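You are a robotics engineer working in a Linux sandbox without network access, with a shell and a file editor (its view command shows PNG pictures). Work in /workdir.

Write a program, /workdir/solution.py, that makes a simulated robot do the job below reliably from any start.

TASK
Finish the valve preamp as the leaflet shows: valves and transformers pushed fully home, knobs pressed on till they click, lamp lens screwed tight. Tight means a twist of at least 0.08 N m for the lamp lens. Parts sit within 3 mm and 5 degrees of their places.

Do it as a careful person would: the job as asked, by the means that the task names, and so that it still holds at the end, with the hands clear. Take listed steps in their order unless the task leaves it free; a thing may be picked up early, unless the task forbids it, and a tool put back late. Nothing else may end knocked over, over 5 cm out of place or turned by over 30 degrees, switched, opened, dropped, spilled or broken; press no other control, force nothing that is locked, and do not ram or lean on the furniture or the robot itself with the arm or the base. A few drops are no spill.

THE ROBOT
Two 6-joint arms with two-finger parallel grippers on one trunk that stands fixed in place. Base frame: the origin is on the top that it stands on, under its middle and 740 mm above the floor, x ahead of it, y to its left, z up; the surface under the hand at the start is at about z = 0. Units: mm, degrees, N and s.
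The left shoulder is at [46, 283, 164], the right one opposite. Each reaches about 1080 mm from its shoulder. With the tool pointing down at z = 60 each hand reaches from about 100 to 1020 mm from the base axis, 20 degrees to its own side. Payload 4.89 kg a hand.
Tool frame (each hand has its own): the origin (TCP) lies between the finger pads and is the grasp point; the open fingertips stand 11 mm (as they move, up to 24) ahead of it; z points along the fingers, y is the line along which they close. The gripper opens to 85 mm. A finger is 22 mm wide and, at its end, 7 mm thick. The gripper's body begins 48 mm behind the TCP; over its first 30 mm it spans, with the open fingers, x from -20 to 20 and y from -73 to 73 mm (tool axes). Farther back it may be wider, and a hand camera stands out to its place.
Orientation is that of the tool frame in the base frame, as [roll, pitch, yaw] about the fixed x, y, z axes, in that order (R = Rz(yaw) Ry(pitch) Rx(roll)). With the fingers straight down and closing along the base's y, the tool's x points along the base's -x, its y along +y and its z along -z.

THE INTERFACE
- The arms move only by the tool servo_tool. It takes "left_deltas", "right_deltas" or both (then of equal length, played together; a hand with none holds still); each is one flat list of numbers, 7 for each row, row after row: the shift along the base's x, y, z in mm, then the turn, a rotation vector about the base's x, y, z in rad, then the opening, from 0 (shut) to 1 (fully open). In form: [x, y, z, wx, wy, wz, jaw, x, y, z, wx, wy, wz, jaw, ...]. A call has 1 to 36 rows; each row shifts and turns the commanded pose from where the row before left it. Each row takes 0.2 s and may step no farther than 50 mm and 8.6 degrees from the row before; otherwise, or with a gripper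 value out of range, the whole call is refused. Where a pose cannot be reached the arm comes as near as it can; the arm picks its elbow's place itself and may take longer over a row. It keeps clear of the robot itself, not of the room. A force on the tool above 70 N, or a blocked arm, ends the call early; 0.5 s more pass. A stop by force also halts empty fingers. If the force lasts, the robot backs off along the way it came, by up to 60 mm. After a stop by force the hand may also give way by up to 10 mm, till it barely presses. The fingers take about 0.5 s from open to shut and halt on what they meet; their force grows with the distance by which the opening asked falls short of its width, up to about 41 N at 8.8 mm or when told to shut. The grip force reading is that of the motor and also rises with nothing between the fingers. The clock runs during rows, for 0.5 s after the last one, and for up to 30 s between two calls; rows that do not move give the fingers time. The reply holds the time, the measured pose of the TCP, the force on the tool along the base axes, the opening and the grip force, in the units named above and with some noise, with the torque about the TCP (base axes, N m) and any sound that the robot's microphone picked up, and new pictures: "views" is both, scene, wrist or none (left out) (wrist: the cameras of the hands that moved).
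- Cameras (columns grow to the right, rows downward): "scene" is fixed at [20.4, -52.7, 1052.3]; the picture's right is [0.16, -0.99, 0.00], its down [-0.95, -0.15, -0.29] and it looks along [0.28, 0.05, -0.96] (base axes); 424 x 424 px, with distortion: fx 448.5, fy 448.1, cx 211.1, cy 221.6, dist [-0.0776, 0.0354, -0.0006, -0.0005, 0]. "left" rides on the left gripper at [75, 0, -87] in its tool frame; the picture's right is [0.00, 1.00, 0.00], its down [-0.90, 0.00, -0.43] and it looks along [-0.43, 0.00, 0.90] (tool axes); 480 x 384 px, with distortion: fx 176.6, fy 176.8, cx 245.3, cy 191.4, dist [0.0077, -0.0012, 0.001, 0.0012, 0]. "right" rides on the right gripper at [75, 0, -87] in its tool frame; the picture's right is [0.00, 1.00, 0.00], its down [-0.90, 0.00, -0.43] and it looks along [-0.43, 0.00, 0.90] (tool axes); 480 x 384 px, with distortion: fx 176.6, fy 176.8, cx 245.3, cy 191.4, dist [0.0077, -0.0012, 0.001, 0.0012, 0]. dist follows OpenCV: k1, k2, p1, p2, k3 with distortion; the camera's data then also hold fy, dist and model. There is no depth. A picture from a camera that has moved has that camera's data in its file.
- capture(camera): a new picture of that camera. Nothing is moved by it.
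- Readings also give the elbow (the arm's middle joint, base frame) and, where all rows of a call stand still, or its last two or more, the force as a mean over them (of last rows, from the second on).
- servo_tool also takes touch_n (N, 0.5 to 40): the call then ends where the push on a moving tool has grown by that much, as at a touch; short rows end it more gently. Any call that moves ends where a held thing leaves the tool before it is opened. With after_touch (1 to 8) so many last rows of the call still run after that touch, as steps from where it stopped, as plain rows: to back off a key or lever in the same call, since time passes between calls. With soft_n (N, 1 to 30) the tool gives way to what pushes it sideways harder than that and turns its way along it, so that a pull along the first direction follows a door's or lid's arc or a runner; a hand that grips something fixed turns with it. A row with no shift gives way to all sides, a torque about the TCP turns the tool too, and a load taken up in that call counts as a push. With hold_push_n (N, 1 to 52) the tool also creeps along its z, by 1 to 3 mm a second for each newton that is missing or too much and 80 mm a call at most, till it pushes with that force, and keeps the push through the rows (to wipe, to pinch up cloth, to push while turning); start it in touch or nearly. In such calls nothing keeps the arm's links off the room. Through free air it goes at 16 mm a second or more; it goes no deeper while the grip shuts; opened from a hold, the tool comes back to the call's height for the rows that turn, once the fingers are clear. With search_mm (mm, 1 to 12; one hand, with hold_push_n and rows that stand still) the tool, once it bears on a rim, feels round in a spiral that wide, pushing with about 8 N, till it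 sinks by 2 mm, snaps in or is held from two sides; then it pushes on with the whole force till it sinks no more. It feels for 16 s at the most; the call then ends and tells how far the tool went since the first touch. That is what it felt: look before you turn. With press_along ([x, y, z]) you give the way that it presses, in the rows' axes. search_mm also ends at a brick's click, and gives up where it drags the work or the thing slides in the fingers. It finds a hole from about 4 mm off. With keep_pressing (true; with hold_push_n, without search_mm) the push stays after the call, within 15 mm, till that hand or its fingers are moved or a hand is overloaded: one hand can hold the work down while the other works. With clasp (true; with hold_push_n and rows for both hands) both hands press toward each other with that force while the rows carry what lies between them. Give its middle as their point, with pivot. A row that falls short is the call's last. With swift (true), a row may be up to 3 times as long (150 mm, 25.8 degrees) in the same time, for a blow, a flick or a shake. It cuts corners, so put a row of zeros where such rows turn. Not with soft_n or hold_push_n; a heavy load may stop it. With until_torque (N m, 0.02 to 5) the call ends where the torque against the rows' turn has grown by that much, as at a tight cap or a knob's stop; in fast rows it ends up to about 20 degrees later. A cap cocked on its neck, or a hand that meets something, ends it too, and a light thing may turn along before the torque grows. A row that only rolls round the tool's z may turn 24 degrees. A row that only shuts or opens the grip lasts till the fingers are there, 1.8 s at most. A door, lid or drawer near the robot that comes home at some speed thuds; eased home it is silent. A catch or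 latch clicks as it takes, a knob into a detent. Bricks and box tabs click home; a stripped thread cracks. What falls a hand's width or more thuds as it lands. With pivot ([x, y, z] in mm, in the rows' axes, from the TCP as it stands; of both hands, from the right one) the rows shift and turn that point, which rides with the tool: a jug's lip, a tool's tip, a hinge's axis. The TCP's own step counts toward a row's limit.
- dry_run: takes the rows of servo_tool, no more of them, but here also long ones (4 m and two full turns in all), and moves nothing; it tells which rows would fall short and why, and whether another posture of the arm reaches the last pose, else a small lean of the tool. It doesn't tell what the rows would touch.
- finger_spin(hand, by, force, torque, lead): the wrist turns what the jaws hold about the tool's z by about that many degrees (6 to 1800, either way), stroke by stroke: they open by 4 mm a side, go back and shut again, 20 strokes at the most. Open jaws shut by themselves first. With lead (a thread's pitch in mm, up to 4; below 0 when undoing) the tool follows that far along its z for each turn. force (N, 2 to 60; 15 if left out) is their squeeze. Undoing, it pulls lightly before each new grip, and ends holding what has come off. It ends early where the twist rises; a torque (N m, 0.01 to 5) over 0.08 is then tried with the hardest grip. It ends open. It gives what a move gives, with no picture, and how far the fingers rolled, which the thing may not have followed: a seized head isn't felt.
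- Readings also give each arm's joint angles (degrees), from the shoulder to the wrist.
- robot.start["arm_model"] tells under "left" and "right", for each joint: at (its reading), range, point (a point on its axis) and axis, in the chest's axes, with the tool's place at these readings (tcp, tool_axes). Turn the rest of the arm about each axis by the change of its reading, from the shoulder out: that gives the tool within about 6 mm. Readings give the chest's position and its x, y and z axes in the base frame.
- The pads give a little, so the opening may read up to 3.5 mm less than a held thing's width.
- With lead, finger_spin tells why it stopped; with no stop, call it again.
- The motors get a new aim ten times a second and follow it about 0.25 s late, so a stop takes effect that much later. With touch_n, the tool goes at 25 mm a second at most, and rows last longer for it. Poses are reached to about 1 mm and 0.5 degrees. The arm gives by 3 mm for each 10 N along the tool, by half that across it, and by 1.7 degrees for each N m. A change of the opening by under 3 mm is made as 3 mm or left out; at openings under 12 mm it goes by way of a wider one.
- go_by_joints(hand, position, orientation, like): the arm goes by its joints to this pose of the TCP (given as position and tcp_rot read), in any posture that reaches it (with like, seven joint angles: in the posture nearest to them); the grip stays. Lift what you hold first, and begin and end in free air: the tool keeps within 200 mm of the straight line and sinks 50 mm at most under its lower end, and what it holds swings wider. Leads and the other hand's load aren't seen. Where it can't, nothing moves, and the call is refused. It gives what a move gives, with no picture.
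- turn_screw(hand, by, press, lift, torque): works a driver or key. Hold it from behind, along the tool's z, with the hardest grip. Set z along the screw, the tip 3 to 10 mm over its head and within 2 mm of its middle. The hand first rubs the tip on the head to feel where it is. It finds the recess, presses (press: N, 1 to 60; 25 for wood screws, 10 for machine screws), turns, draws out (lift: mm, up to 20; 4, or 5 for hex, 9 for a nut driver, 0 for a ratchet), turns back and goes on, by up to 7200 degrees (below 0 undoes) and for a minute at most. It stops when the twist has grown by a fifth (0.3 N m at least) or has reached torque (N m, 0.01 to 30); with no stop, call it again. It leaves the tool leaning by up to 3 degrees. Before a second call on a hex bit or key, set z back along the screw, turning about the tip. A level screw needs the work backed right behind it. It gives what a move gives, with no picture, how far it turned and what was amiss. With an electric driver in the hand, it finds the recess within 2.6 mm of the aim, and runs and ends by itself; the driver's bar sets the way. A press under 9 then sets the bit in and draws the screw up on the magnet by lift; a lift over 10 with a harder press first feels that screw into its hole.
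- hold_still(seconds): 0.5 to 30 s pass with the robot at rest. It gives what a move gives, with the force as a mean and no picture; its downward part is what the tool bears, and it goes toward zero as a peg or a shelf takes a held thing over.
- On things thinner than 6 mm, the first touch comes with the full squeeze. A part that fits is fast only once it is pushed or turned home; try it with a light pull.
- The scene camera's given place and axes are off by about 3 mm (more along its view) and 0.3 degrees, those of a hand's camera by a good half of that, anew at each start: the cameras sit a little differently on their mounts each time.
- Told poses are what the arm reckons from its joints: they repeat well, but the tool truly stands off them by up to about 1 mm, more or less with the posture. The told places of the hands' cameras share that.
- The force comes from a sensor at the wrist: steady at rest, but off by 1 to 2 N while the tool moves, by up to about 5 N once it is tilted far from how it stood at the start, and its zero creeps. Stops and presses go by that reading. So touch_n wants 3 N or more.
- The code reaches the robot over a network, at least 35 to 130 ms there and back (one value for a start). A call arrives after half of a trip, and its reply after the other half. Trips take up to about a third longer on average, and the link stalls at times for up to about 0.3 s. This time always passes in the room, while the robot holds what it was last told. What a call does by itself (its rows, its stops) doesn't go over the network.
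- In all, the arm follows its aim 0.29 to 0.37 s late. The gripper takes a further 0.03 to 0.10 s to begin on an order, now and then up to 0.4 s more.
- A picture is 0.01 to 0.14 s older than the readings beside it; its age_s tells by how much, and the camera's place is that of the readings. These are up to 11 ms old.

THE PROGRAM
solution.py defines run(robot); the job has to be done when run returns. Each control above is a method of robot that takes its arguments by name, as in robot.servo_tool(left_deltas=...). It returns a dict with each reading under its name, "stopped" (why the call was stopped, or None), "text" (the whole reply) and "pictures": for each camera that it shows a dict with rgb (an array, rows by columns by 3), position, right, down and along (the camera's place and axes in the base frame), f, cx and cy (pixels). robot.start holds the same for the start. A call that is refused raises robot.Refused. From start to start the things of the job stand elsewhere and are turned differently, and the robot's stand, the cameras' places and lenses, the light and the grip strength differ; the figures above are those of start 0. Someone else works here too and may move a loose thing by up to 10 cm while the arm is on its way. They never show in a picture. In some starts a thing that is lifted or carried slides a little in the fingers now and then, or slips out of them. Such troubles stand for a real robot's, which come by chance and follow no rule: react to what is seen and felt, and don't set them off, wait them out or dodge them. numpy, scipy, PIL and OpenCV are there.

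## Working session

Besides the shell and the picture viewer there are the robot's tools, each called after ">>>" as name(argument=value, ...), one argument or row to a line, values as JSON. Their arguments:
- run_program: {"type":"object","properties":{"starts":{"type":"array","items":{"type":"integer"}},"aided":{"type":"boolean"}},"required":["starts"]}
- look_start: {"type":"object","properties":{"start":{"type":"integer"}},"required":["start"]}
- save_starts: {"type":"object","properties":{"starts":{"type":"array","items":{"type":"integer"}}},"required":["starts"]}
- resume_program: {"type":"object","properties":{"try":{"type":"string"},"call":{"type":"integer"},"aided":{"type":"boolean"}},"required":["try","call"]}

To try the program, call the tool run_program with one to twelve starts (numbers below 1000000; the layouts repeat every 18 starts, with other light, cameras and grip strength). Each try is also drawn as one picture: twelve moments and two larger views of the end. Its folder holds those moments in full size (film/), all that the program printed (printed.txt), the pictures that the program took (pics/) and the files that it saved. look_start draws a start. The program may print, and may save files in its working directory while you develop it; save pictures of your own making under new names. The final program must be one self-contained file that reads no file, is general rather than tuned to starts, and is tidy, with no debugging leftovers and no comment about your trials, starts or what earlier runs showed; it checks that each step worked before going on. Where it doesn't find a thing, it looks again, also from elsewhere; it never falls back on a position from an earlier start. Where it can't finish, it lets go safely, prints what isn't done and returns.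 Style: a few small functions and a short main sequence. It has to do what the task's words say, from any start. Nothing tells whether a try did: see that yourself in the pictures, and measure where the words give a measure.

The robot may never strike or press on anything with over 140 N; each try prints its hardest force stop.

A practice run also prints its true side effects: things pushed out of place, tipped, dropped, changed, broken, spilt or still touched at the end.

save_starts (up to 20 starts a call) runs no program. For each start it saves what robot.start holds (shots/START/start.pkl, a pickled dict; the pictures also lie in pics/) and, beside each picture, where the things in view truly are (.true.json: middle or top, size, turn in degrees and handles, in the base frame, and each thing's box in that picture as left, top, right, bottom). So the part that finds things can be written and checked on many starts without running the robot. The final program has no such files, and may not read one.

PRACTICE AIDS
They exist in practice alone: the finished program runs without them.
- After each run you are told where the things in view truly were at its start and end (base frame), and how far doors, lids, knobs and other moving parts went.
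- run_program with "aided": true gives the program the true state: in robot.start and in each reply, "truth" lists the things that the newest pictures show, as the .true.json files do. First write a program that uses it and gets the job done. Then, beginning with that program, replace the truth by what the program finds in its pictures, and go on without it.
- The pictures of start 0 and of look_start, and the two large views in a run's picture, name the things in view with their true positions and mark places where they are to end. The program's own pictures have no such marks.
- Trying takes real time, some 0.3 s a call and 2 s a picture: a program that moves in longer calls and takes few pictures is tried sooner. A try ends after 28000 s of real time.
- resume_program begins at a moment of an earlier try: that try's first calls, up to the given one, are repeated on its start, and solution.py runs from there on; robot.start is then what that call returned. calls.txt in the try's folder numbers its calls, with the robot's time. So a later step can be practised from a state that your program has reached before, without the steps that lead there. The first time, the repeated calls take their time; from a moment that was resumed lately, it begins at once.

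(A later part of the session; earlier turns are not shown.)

View /workdir/pics/s0.png

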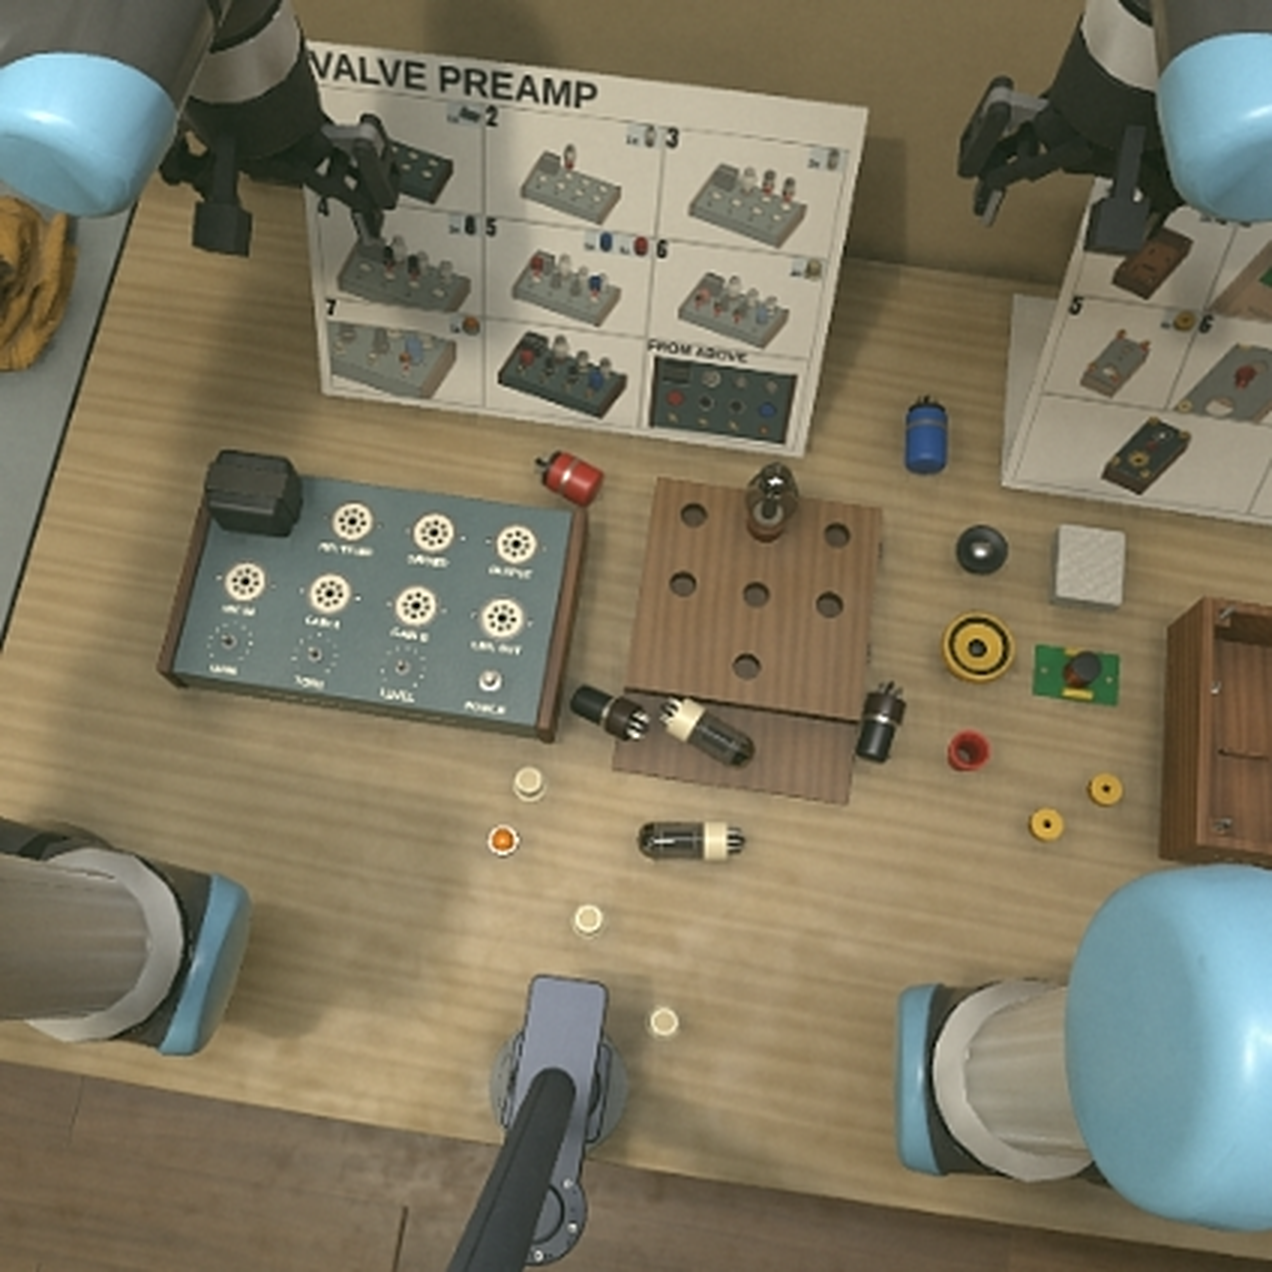

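View /workdir/pics/m0.png

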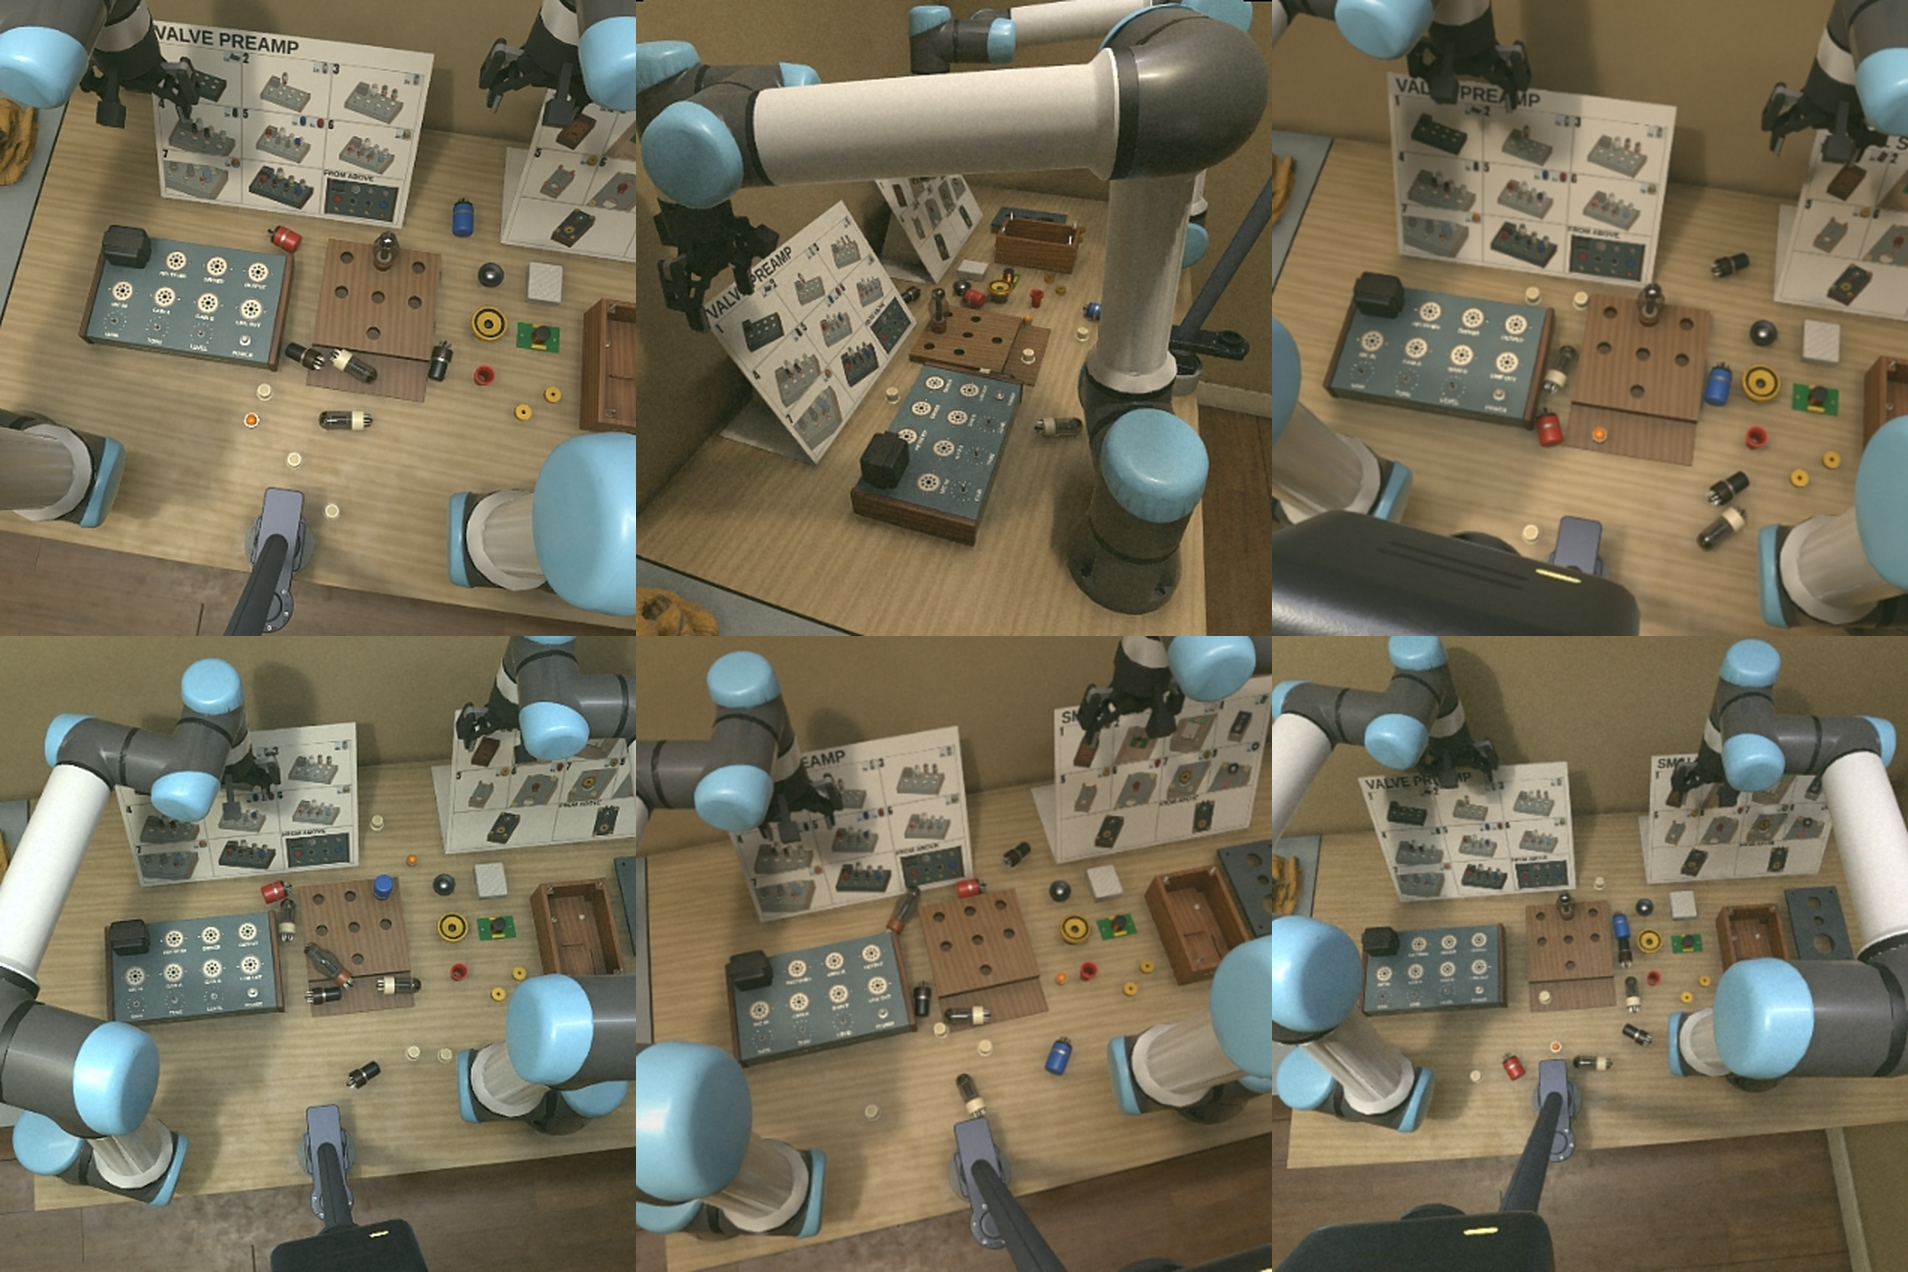

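View /workdir/pics/m1.png

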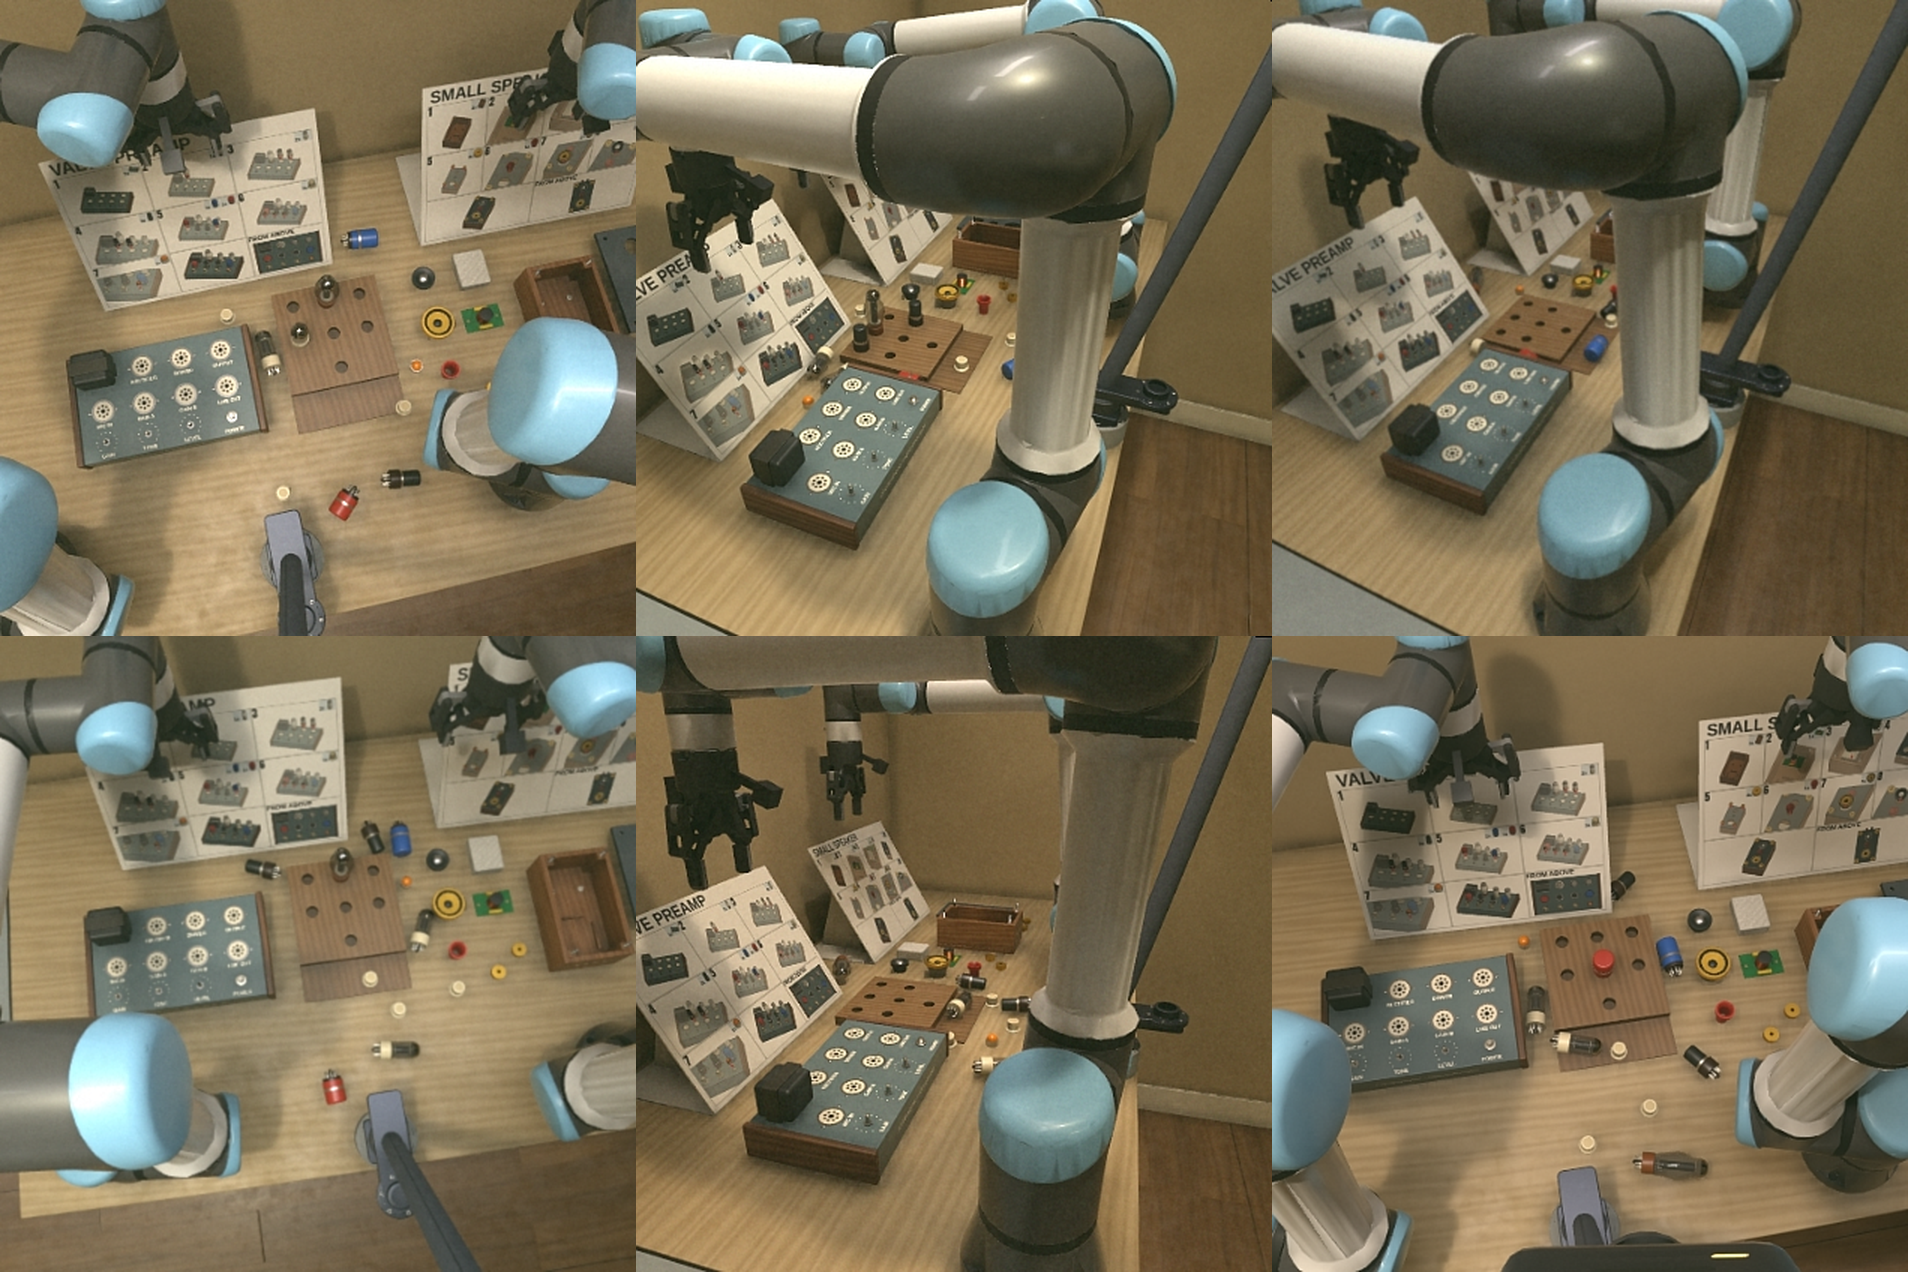

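View /workdir/pics/m2.png

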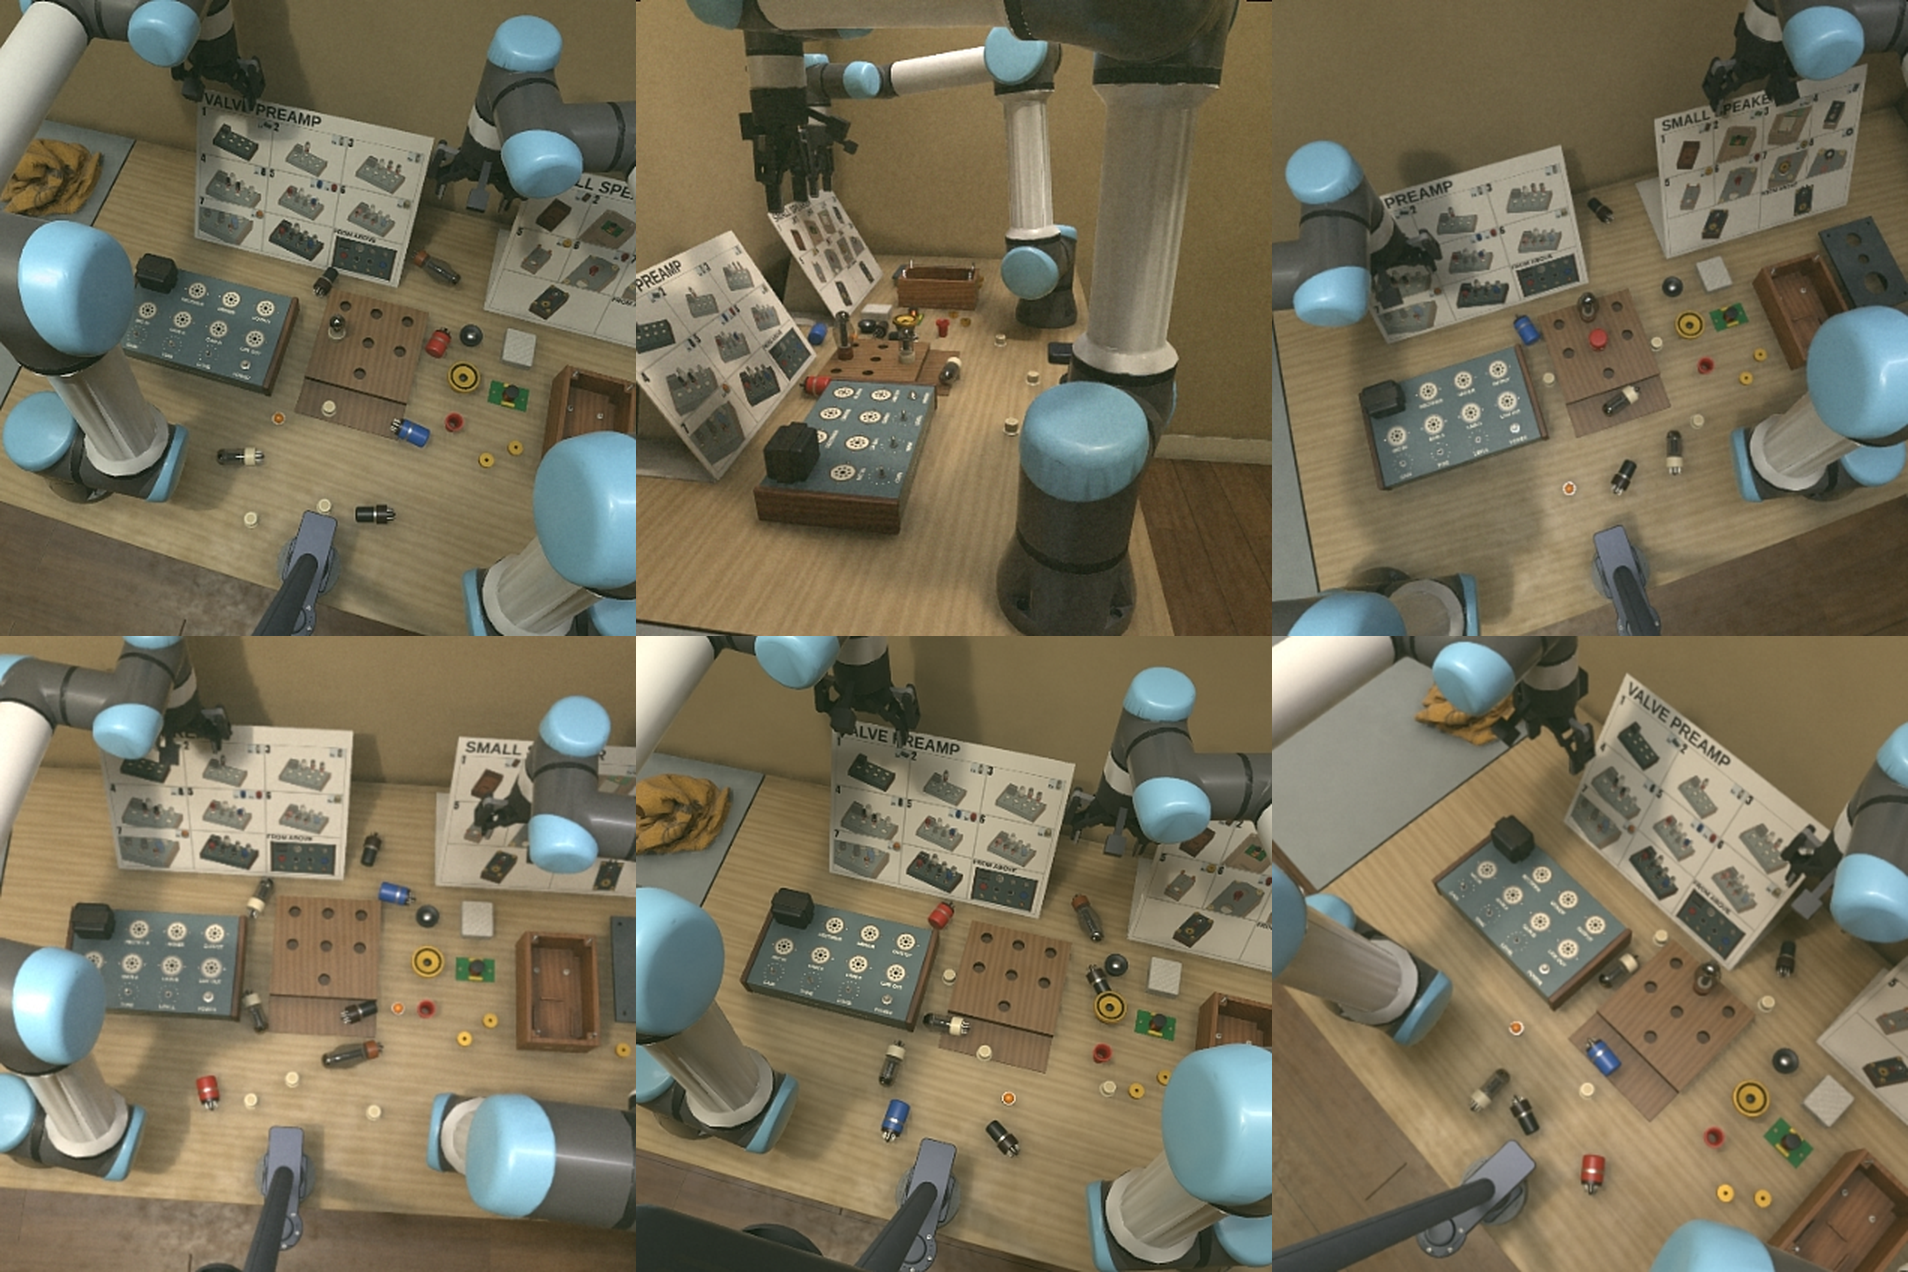

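```bash
cd /workdir; cat > truths.py <<'E'
import json,pickle,sys
for i in range(18):
    seen={}
    for c in ['scene','left','right']:
        for t in json.load(open(f'shots/{i}/pics/000_{c}.true.json'))['things']:
            seen[(t['name'],tuple(t['centre']))]=t
    s=pickle.load(open(f'shots/{i}/start.pkl','rb'))
    print('---',i,s['left_position'],s['right_position'],s['pictures']['scene']['position'],round(s['pictures']['left']['f']),round(s['pictures']['right']['f']),s['pictures']['left']['rgb'].shape, s['pictures']['scene']['f'])
    for k in sorted(seen):
        t=seen[k]
        if t['name'] in('tweeter','woofer','felt block','leaflet') and i>1: continue
        print('  ',t['name'][:12],[int(x) for x in t['centre']],int(t['size'][2]),int(t['yaw']),t['tilt'],{a:b for a,b in t.items() if a not in('name','centre','size','yaw','tilt','foot_top_z','box')} or '',end=';')
    print()
E
python3 truths.py
```

```text
--- 0 [507.3, 239.7, 316.9] [549.4, -237.6, 359.7] [  20.4  -52.7 1052.3] 177 177 (384, 480, 3) 448.5
   control knob [57, -69, 10] 20 136 0 ;   control knob [125, -1, 10] 20 14 0 ;   control knob [224, 62, 10] 20 69 0 ;   felt block [470, -365, 13] 26 -90 0 ;   lamp lens [175, 74, 10] 20 -156 0 ;   leaflet [634, 90, 133] 265 -90 0 ;   metal valve [287, 5, 19] 66 118 102 ;   metal valve [314, -207, 16] 66 -160 95 ;   preamp chass [350, 205, 52] 104 -90 0 ;   short glass  [196, -70, 16] 84 -170 92 ;   short glass  [283, -70, 19] 84 169 92 ;   tall glass v [465, -95, 62] 112 -90 0 ;   transformer  [486, 76, 17] 58 -110 90 ;   transformer  [572, -221, 17] 68 -176 90 ;   tweeter [470, -275, 12] 24 -90 0 ;   woofer [380, -275, 19] 38 -90 0 ;
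--- 1 [603.9, 423.4, 315.0] [535.5, -169.9, 295.2] [149.6 895.4 691.9] 177 177 (384, 480, 3) 373.3
   control knob [180, -83, 10] 20 117 0 ;   control knob [272, 28, 14] 20 -90 0 ;   control knob [484, 211, 10] 20 -138 0 ;   crossover bo [380, -265, 14] 28 -90 0 ;   felt block [470, -265, 13] 26 -90 0 ;   lamp lens [299, -97, 13] 20 -96 15 ;   leaflet [628, 183, 133] 265 -92 0 ;   leaflet [634, -400, 133] 265 -90 0 ;   metal valve [574, -106, 16] 66 -4 95 ;   short glass  [184, 205, 16] 84 -74 92 ;   short glass  [318, 117, 16] 84 160 92 ;   tall glass v [465, 5, 62] 112 -90 0 ;   transformer  [158, -166, 17] 68 167 90 ;   transformer  [437, -139, 18] 58 -108 90 ;   tweeter [470, -175, 12] 24 -90 0 ;   woofer [380, -175, 19] 38 -90 0 ;
--- 2 [519.2, 212.9, 350.9] [517.1, -216.1, 341.0] [-121.5  -45.4 1076.7] 177 177 (384, 480, 3) 504.3
   control knob [60, 71, 10] 20 -22 0 ;   control knob [430, 143, 10] 20 -112 0 ;   control knob [434, 65, 10] 20 132 0 ;   lamp lens [217, 0, 14] 20 -167 0 ;   metal valve [166, -192, 16] 66 41 95 ;   metal valve [535, -162, 16] 66 14 95 ;   short glass  [110, -191, 16] 84 76 92 ;   short glass  [308, 76, 16] 84 72 92 ;   tall glass v [415, -45, 62] 112 -90 0 ;   transformer  [217, 76, 17] 58 112 90 ;   transformer  [327, -165, 17] 68 -98 90 ;
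--- 3 [553.4, 88.3, 300.4] [571.5, -325.9, 356.2] [ -50.5   18.4 1430.6] 177 177 (384, 480, 3) 531.4
   control knob [149, -232, 10] 20 76 0 ;   control knob [160, -175, 10] 20 157 0 ;   control knob [616, -166, 10] 20 -90 0 ;   lamp lens [530, -223, 10] 20 -127 0 ;   metal valve [127, -78, 16] 66 -95 95 ;   metal valve [280, -23, 20] 66 -171 95 ;   preamp chass [350, 205, 52] 104 -90 0 ;   short glass  [284, -163, 19] 84 -170 92 ;   short glass  [431, 27, 16] 84 74 92 ;   tall glass v [328, -41, 40] 112 -39 82 ;   transformer  [465, -155, 40] 68 -90 0 ;   transformer  [491, 40, 17] 58 106 90 ;
--- 4 [536.7, 163.9, 274.7] [524.7, -327.9, 369.5] [ -56.8   59.1 1061.2] 177 177 (384, 480, 3) 411.7
   control knob [136, 152, 10] 20 180 0 ;   control knob [203, -61, 10] 20 88 0 ;   control knob [251, 9, 13] 20 39 12 ;   lamp lens [299, -228, 10] 20 -90 0 ;   metal valve [314, 29, 15] 66 107 95 ;   metal valve [569, -213, 15] 66 1 95 ;   preamp chass [350, 205, 52] 104 -90 0 ;   short glass  [124, -16, 15] 84 90 92 ;   short glass  [264, -43, 19] 84 78 92 ;   tall glass v [491, 29, 20] 112 85 84 ;   transformer  [160, -183, 17] 68 143 90 ;   transformer  [514, -110, 17] 58 91 90 ;
--- 5 [597.7, 131.6, 281.0] [514.2, -326.9, 292.7] [ -63.2  -66.  1071. ] 177 177 (384, 480, 3) 331.5
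   control knob [64, 168, 10] 20 -75 0 ;   control knob [225, 15, 14] 20 -173 0 ;   control knob [495, -127, 10] 20 -120 0 ;   crossover bo [330, -315, 14] 28 -90 0 ;   lamp lens [114, -2, 10] 20 39 0 ;   metal valve [125, -179, 16] 66 55 95 ;   metal valve [311, -169, 16] 66 -84 95 ;   short glass  [73, -78, 16] 84 164 92 ;   short glass  [215, -176, 16] 84 -44 92 ;   tall glass v [415, -45, 62] 112 -90 0 ;   transformer  [80, 90, 17] 58 -153 90 ;   transformer  [382, -166, 17] 68 -174 90 ;
--- 6 [560.1, 30.9, 337.4] [538.0, -502.5, 293.0] [  61.3  -51.6 1079. ] 177 177 (384, 480, 3) 420.8
   control knob [105, -6, 10] 20 39 0 ;   control knob [202, -235, 14] 20 34 0 ;   control knob [426, 33, 10] 20 158 0 ;   crossover bo [330, -415, 14] 28 -90 0 ;   lamp lens [268, -274, 10] 20 4 0 ;   metal valve [86, -199, 16] 66 -54 95 ;   short glass  [343, -26, 16] 84 83 92 ;   short glass  [353, -85, 48] 84 -90 0 ;   speaker cabi [291, -550, 50] 99 -90 0 ;   tall glass v [415, -145, 62] 112 -90 0 ;   transformer  [70, -104, 17] 58 134 90 ;   transformer  [519, -228, 17] 68 -96 90 ;
--- 7 [526.4, 195.0, 331.0] [663.6, -243.9, 270.9] [-31.1 751.1 692.7] 177 177 (384, 480, 3) 387.7
   control knob [204, -186, 10] 20 64 0 ;   control knob [269, -69, 14] 20 -170 0 ;   control knob [541, -166, 10] 20 95 0 ;   lamp lens [483, 129, 10] 20 3 0 ;   metal valve [403, -155, 39] 66 -90 0 ;   metal valve [465, -35, 39] 66 -90 0 ;   preamp chass [350, 205, 52] 104 -90 0 ;   short glass  [461, 53, 15] 84 -22 92 ;   short glass  [520, 27, 15] 84 8 92 ;   tall glass v [465, -95, 62] 112 -90 0 ;   transformer  [162, -100, 17] 68 57 90 ;   transformer  [327, 24, 17] 58 -1 90 ;
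--- 8 [540.7, 148.5, 354.4] [558.0, -311.3, 352.7] [-74.5 735.8 677.4] 177 177 (384, 480, 3) 357.6
   control knob [269, -174, 14] 20 -105 0 ;   crossover bo [380, -365, 14] 28 -90 0 ;   lamp lens [522, -215, 10] 20 -92 0 ;   metal valve [285, -223, 15] 66 14 95 ;   port tube [295, -275, 18] 36 -90 0 ;   preamp chass [350, 205, 52] 104 -90 0 ;   short glass  [464, 24, 15] 84 179 92 ;   speaker cabi [341, -500, 50] 99 -90 0 ;   tall glass v [630, -187, 20] 112 176 84 ;   transformer  [257, -67, 21] 68 89 90 ;   transformer  [358, 27, 17] 58 66 90 ;
--- 9 [584.1, 243.1, 274.3] [529.7, -184.7, 321.1] [  64.8  106.  1066.8] 177 177 (384, 480, 3) 410.6
   control knob [210, -59, 10] 20 162 0 ;   control knob [232, -168, 10] 20 153 0 ;   control knob [270, -19, 14] 20 122 0 ;   lamp lens [439, -113, 10] 20 -21 0 ;   metal valve [497, 141, 16] 66 20 95 ;   metal valve [534, -65, 15] 66 -106 95 ;   short glass  [141, -42, 15] 84 -176 92 ;   short glass  [343, -124, 15] 84 -111 92 ;   tall glass v [465, 5, 62] 112 -90 0 ;   transformer  [96, 72, 17] 58 -175 90 ;   transformer  [524, -115, 17] 68 178 90 ;
--- 10 [510.0, 233.6, 345.4] [602.7, -334.1, 341.0] [ 28.2 837.3 516.6] 177 177 (384, 480, 3) 380.0
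   control knob [172, -75, 10] 20 -66 0 ;   control knob [231, -165, 10] 20 162 0 ;   control knob [270, 12, 12] 20 35 10 ;   lamp lens [198, -13, 10] 20 15 0 ;   metal valve [175, -150, 15] 66 67 95 ;   metal valve [292, -228, 16] 66 -102 95 ;   preamp chass [350, 205, 52] 104 -90 0 ;   short glass  [169, 77, 16] 84 117 92 ;   short glass  [283, -109, 19] 84 -99 92 ;   tall glass v [585, -214, 20] 112 -124 84 ;   transformer  [369, 24, 17] 68 -179 90 ;
--- 11 [556.2, 72.0, 321.6] [568.0, -432.3, 320.6] [-101.7   12.  1125.1] 177 177 (384, 480, 3) 489.8
   control knob [124, -25, 10] 20 -121 0 ;   control knob [164, -128, 10] 20 -165 0 ;   control knob [263, -97, 14] 20 -147 0 ;   crossover bo [380, -365, 14] 28 -90 0 ;   lamp lens [481, 28, 10] 20 -155 0 ;   metal valve [219, -224, 16] 66 -35 95 ;   metal valve [559, -150, 16] 66 -152 95 ;   short glass  [281, -31, 19] 84 -107 92 ;   short glass  [352, 25, 15] 84 70 92 ;   tall glass v [71, -140, 20] 112 151 84 ;   transformer  [403, -95, 35] 58 -90 0 ;   transformer  [407, -212, 17] 68 5 90 ;
--- 12 [630.6, 326.8, 314.4] [552.8, -98.5, 310.0] [ -50.8  -38.6 1087.3] 177 177 (384, 480, 3) 419.3
   control knob [45, 114, 10] 20 142 0 ;   control knob [100, 2, 10] 20 -48 0 ;   control knob [266, 41, 14] 20 -35 0 ;   lamp lens [224, 121, 10] 20 151 0 ;   metal valve [109, -83, 15] 66 165 95 ;   metal valve [505, 116, 15] 66 45 95 ;   short glass  [139, 164, 16] 84 177 92 ;   short glass  [403, 65, 48] 84 -90 0 ;   tall glass v [592, -82, 20] 112 144 84 ;   transformer  [261, -103, 20] 68 -155 96 ;   transformer  [445, -121, 18] 58 -104 90 ;   valve rack [370, 5, 10] 20 -90 0 ;
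--- 13 [463.5, 103.0, 365.7] [613.5, -439.0, 295.9] [124.4 888.  500.3] 177 177 (384, 480, 3) 374.7
   control knob [94, -73, 10] 20 172 0 ;   control knob [129, 102, 10] 20 125 0 ;   control knob [163, -243, 10] 20 92 0 ;   lamp lens [485, -212, 10] 20 -53 0 ;   metal valve [371, -218, 15] 66 -90 95 ;   metal valve [433, -257, 15] 66 8 95 ;   preamp chass [350, 205, 52] 104 -90 0 ;   short glass  [250, -64, 19] 84 81 92 ;   short glass  [341, -95, 48] 84 -90 0 ;   tall glass v [465, -95, 62] 112 -90 0 ;   transformer  [486, 24, 17] 58 -180 90 ;   transformer  [565, -214, 17] 68 98 90 ;
--- 14 [529.1, 187.4, 279.1] [610.1, -398.0, 369.1] [  96.5   24.8 1096.1] 177 177 (384, 480, 3) 386.6
   control knob [203, -226, 10] 20 -119 0 ;   control knob [368, 16, 10] 20 113 0 ;   control knob [371, -205, 10] 20 -62 0 ;   lamp lens [161, 41, 10] 20 -41 0 ;   metal valve [148, -58, 15] 66 -107 95 ;   metal valve [681, -195, 16] 66 -60 95 ;   preamp chass [350, 205, 52] 104 -90 0 ;   short glass  [161, -163, 16] 84 -63 92 ;   short glass  [283, -102, 19] 84 107 92 ;   tall glass v [465, -95, 62] 112 -90 0 ;   transformer  [403, -95, 35] 58 -90 0 ;   transformer  [480, 31, 17] 68 -166 90 ;
--- 15 [636.6, 188.9, 289.0] [505.0, -322.3, 308.0] [ -30.3  -50.8 1385.9] 177 177 (384, 480, 3) 536.5
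   control knob [115, -143, 10] 20 150 0 ;   control knob [123, 68, 10] 20 -156 0 ;   control knob [164, 0, 10] 20 -79 0 ;   crossover bo [380, -315, 14] 28 -90 0 ;   lamp lens [298, -178, 10] 20 73 0 ;   metal valve [285, -107, 19] 66 -6 95 ;   metal valve [599, -119, 16] 66 95 95 ;   short glass  [277, 72, 15] 84 115 92 ;   short glass  [490, 80, 16] 84 61 92 ;   tall glass v [210, -101, 20] 112 -141 84 ;   transformer  [128, 140, 17] 58 16 90 ;   transformer  [509, -171, 17] 68 77 90 ;
--- 16 [574.0, 232.9, 367.0] [542.7, -141.8, 270.2] [ -75.3  -53.  1072.6] 177 177 (384, 480, 3) 426.0
   control knob [244, -249, 10] 20 -32 0 ;   control knob [252, -31, 14] 20 -173 0 ;   control knob [377, 63, 10] 20 36 0 ;   lamp lens [186, -88, 10] 20 -173 0 ;   metal valve [116, -95, 15] 66 114 95 ;   metal valve [433, -200, 15] 66 131 95 ;   short glass  [194, 117, 15] 84 99 92 ;   short glass  [284, 45, 19] 84 90 95 ;   tall glass v [554, -160, 20] 112 -57 84 ;   transformer  [98, 85, 17] 68 -3 90 ;   transformer  [497, 107, 17] 58 160 90 ;   valve rack [370, -45, 10] 20 -90 0 ;
--- 17 [488.0, 375.6, 273.9] [558.3, -57.3, 299.7] [  84.5 -121.2 1027.3] 177 177 (384, 480, 3) 425.4
   control knob [208, 14, 10] 20 164 0 ;   control knob [485, 118, 10] 20 90 0 ;   control knob [527, -89, 10] 20 152 0 ;   lamp lens [194, 170, 10] 20 -173 0 ;   metal valve [109, 56, 16] 66 -173 95 ;   metal valve [608, -62, 16] 66 29 95 ;   preamp chass [350, 305, 52] 104 -90 0 ;   short glass  [94, 121, 15] 84 84 92 ;   short glass  [388, 124, 16] 84 93 92 ;   tall glass v [465, 5, 62] 112 -90 0 ;   transformer  [123, -85, 17] 58 40 90 ;   transformer  [262, 40, 22] 68 174 90 ;   valve rack [370, 5, 10] 20 -90 0 ;
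```

View /workdir/runs/002_start1/pics/000_scene.png

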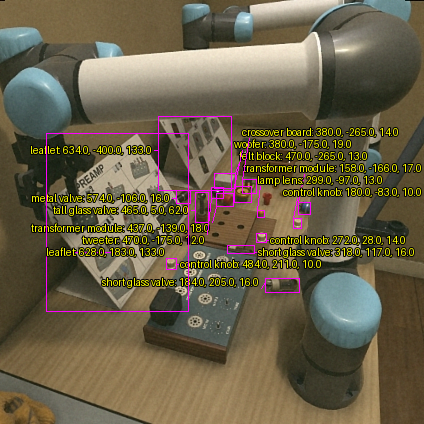

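```bash
mkdir -p /workdir/dev; cd /workdir; cat > dev/base.py <<'E'
import pickle
import numpy as np
import cv2
from scipy.spatial.transform import Rotation as Rot

DOWN = np.diag([-1.0, 1.0, -1.0])

def rz(a): return Rot.from_euler('z', a, degrees=True).as_matrix()
def ry(a): return Rot.from_euler('y', a, degrees=True).as_matrix()
def rx(a): return Rot.from_euler('x', a, degrees=True).as_matrix()

class Arm:
    def __init__(s, robot, side):
        s.robot, s.side = robot, side
        s.read(robot.start); s.jaw = min(1.0, s.width / 85)
    def read(s, r):
        s.r = r
        s.p = np.array(r[s.side + '_position'], float)
        s.R = Rot.from_euler('xyz', r[s.side + '_tcp_rot'], degrees=True).as_matrix()
        s.width = r[s.side + '_width']
        s.f = np.array(r[s.side + '_contact_force'])
        s.m = np.array(r[s.side + '_moment'])
        s.q = r[s.side + '_joint angles']
        return r
    def servo(s, rows, **k):
        return s.read(s.robot.servo_tool(**{s.side + '_deltas': [float(x) for r in rows for x in r]}, **k))
    def rows(s, p, R, jaw, step, turn=7.5):
        d = np.array(p, float) - s.p
        w = Rot.from_matrix(R @ s.R.T).as_rotvec()
        n = int(max(1, np.ceil(np.linalg.norm(d) / step), np.ceil(np.degrees(np.linalg.norm(w)) / turn)))
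        return [[*(d / n), *(w / n), jaw]] * n
    def move(s, p, R=None, jaw=None, step=40, **k):
        if jaw is not None: s.jaw = jaw
        rows = s.rows(p, s.R if R is None else R, s.jaw, step)
        while len(rows) > 36:
            s.servo(rows[:36]); rows = rows[36:]
        r = s.servo(rows, **k)
        if r['stopped']: print('stopped', r['stopped'])
        return r
    def grip(s, jaw):
        s.jaw = jaw
        return s.servo([[0, 0, 0, 0, 0, 0, jaw]])
    def snap(s, name=None):
        r = s.robot.capture(camera=s.side)
        pic = r['pictures'][s.side]
        if name: pickle.dump(dict(pic, p=s.p, R=s.R, width=s.width), open(name + '.pkl', 'wb'))
        return pic
    def cam_at(s, c, R):
        s.move(np.array(c) - R @ [75, 0, -87], R)
E
cat dev/base.py > solution.py; cat >> solution.py <<'E'

def run(robot):
    L = Arm(robot, 'left'); Rr = Arm(robot, 'right')
    Rr.move([450, -400, 360], DOWN)
    R = ry(-25) @ DOWN
    for i, (c) in enumerate([(440, 90, 300), (490, 220, 290), (490, 90, 290), (490, -40, 290), (440, 220, 215), (440, 90, 215), (440, -40, 225)]):
        L.cam_at(c, R); print(L.r['text']); L.snap(f'leaf{i}')
    L.move([400, 100, 250], DOWN)
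    R = ry(15) @ DOWN
    for i, c in enumerate([(350, 205, 280), (320, 120, 185), (320, 200, 185), (320, 270, 190), (270, 200, 175)]):
        L.cam_at(c, R); L.snap(f'ch{i}')
    L.move([300, 100, 250], DOWN)
    for i, c in enumerate([(200, 60, 150), (260, -30, 165), (170, -70, 160)]):
        L.cam_at(c, R); L.snap(f'pt{i}'); print(L.p, L.q)
    print(robot.capture(camera='scene')['text'])
    print(robot.start.get('truth'))
E
```

```text
(no output)
```

>>> run_program(
  starts=[0],
  aided=true,
)

```text
start 0: the program ran to its end; ended at 31 s after 34 calls; force stops 0; side effects: none; picture: runs/003_start0/film.png
truly, at the start (base frame, mm): tall glass valve middle [465.0, -95.0, 62.0], turned -90.0 degrees; short glass valve middle [283.0, -70.0, 19.0], turned 169.0 degrees; short glass valve middle [196.0, -70.0, 16.0], turned -170.0 degrees; transformer module middle [486.0, 76.0, 17.0], turned -110.0 degrees; metal valve middle [287.0, 5.0, 19.0], turned 118.0 degrees; metal valve middle [314.0, -207.0, 16.0], turned -160.0 degrees; transformer module middle [572.0, -221.0, 17.0], turned -176.0 degrees; control knob middle [125.0, -1.0, 10.0], turned 14.0 degrees; control knob middle [224.0, 62.0, 10.0], turned 69.0 degrees; control knob middle [57.0, -69.0, 10.0], turned 136.0 degrees; lamp lens middle [175.0, 74.0, 10.0], turned -156.0 degrees; leaflet middle [634.0, 90.0, 133.0], turned -90.0 degrees; preamp chassis middle [350.0, 205.0, 52.0], turned -90.0 degrees; tweeter middle [470.0, -275.0, 12.0], turned -90.0 degrees; felt block middle [470.0, -365.0, 13.0], turned -90.0 degrees; woofer middle [380.0, -275.0, 19.0], turned -90.0 degrees
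truly, at the end (base frame, mm): tall glass valve middle [465.0, -95.0, 62.0], turned -90.0 degrees; short glass valve middle [283.0, -70.0, 19.0], turned 169.0 degrees; short glass valve middle [196.0, -70.0, 16.0], turned -170.0 degrees; transformer module middle [486.0, 76.0, 17.0], turned -110.0 degrees; metal valve middle [287.0, 5.0, 19.0], turned 118.0 degrees; metal valve middle [314.0, -207.0, 16.0], turned -160.0 degrees; transformer module middle [572.0, -221.0, 17.0], turned -176.0 degrees; control knob middle [125.0, -1.0, 10.0], turned 14.0 degrees; control knob middle [224.0, 62.0, 10.0], turned 69.0 degrees; control knob middle [57.0, -69.0, 10.0], turned 136.0 degrees; lamp lens middle [175.0, 74.0, 10.0], turned -156.0 degrees; valve rack middle [370.0, -95.0, 10.0], turned -90.0 degrees; port tube middle [295.0, -275.0, 18.0], turned -90.0 degrees; woofer middle [380.0, -275.0, 19.0], turned -90.0 degrees; thumb nut middle [250.0, -345.0, 7.0], turned 90.0 degrees; tweeter middle [470.0, -275.0, 12.0], turned -90.0 degrees
st axes: [[1.0, -0.0001, 0.0], [0.0001, 1.0, 0.0], [0.0, 0.0, 1.0]]
[250.1  60.5  46.1] [37.0, 7.0, 0.0, 129.7, 124.6, 80.7, 35.7]
[309.7 -30.5  61.7] [41.2, 18.2, 0.0, 111.9, 119.0, 80.4, 40.0]
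[220.1 -69.7  56.7] [51.1, 17.9, 0.0, 113.9, 122.1, 78.4, 50.4]
taken
[{'name': 'tall glass valve', 'centre': [465.0, -95.0, 62.0], 'size': [43.0, 43.0, 112.0], 'yaw': -90.0, 'tilt': 0, 'foot_top_z': [6.0, 118.0]}, {'name': 'short glass valve', 'centre': [283.0, -70.0, 19.0], 'size': [32.0, 32.0, 84.0], 'yaw': 169.0, 'tilt': 92, 'foot_top_z': [0.0, 39.0]}, {'name': 'short glass valve', 'centre': [196.0, -70.0, 16.0], 'size': [32.0, 32.0, 84.0], 'yaw': -170.0, 'tilt': 92, 'foot_top_z': [-8.0, 39.0]}, {'name': 'transformer module', 'centre': [486.0, 76.0, 17.0], 'size': [35.0, 35.0, 58.0], 'yaw': -110.0, 'tilt': 90, 'foot_top_z': [0.0, 35.0]}, {'name': 'metal valve', 'centre': [287.0, 5.0, 19.0], 'size': [32.0, 32.0, 66.0], 'yaw': 118.0, 'tilt': 102, 'foot_top_z': [-7.0, 44.0]}, {'name': 'metal valve', 'centre': [314.0, -207.0, 16.0], 'size': [32.0, 32.0, 66.0], 'yaw': -160.0, 'tilt': 95, 'foot_top_z': [-4.0, 36.0]}, {'name': 'transformer module', 'centre': [572.0, -221.0, 17.0], 'size': [35.0, 35.0, 68.0], 'yaw': -176.0, 'tilt': 90, 'foot_top_z': [0.0, 35.0]}, {'name': 'control knob', 'centre': [125.0, -1.0, 10.0], 'size': [27.0, 26.0, 20.0], 'yaw': 14.0, 'tilt': 0, 'foot_top_z': [0.0, 20.0]}, {'name': 'control knob', 'centre': [224.0, 62.0, 10.0], 'size': [27.0, 26.0, 20.0], 'yaw': 69.0, 'tilt': 0, 'foot_top_z': [0.0, 20.0]}, {'name': 'control knob', 'centre': [57.0, -69.0, 10.0], 'size': [27.0, 26.0, 20.0], 'yaw': 136.0, 'tilt': 0, 'foot_top_z': [0.0, 20.0]}, {'name': 'lamp lens', 'centre': [175.0, 74.0, 10.0], 'size': [22.0, 22.0, 20.0], 'yaw': -156.0, 'tilt': 0, 'foot_top_z': [0.0, 20.0]}, {'name': 'leaflet', 'centre': [634.0, 90.0, 133.0], 'size': [420.0, 193.0, 265.0], 'yaw': -90.0, 'tilt': 0, 'foot_top_z': [0.0, 265.0]}, {'name': 'preamp chassis', 'centre': [350.0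, 205.0, 52.0], 'size': [314.0, 184.0, 104.0], 'yaw': -90.0, 'tilt': 0, 'foot_top_z': [0.0, 104.0]}, {'name': 'tweeter', 'centre': [470.0, -275.0, 12.0], 'size': [42.0, 42.0, 24.0], 'yaw': -90.0, 'tilt': 0, 'foot_top_z': [0.0, 24.0]}, {'name': 'felt block', 'centre': [470.0, -365.0, 13.0], 'size': [56.0, 66.0, 26.0], 'yaw': -90.0, 'tilt': 0, 'foot_top_z': [0.0, 26.0]}, {'name': 'woofer', 'centre': [380.0, -275.0, 19.0], 'size': [58.0, 58.0, 38.0], 'yaw': -90.0, 'tilt': 0, 'foot_top_z': [0.0, 38.0]}]
```

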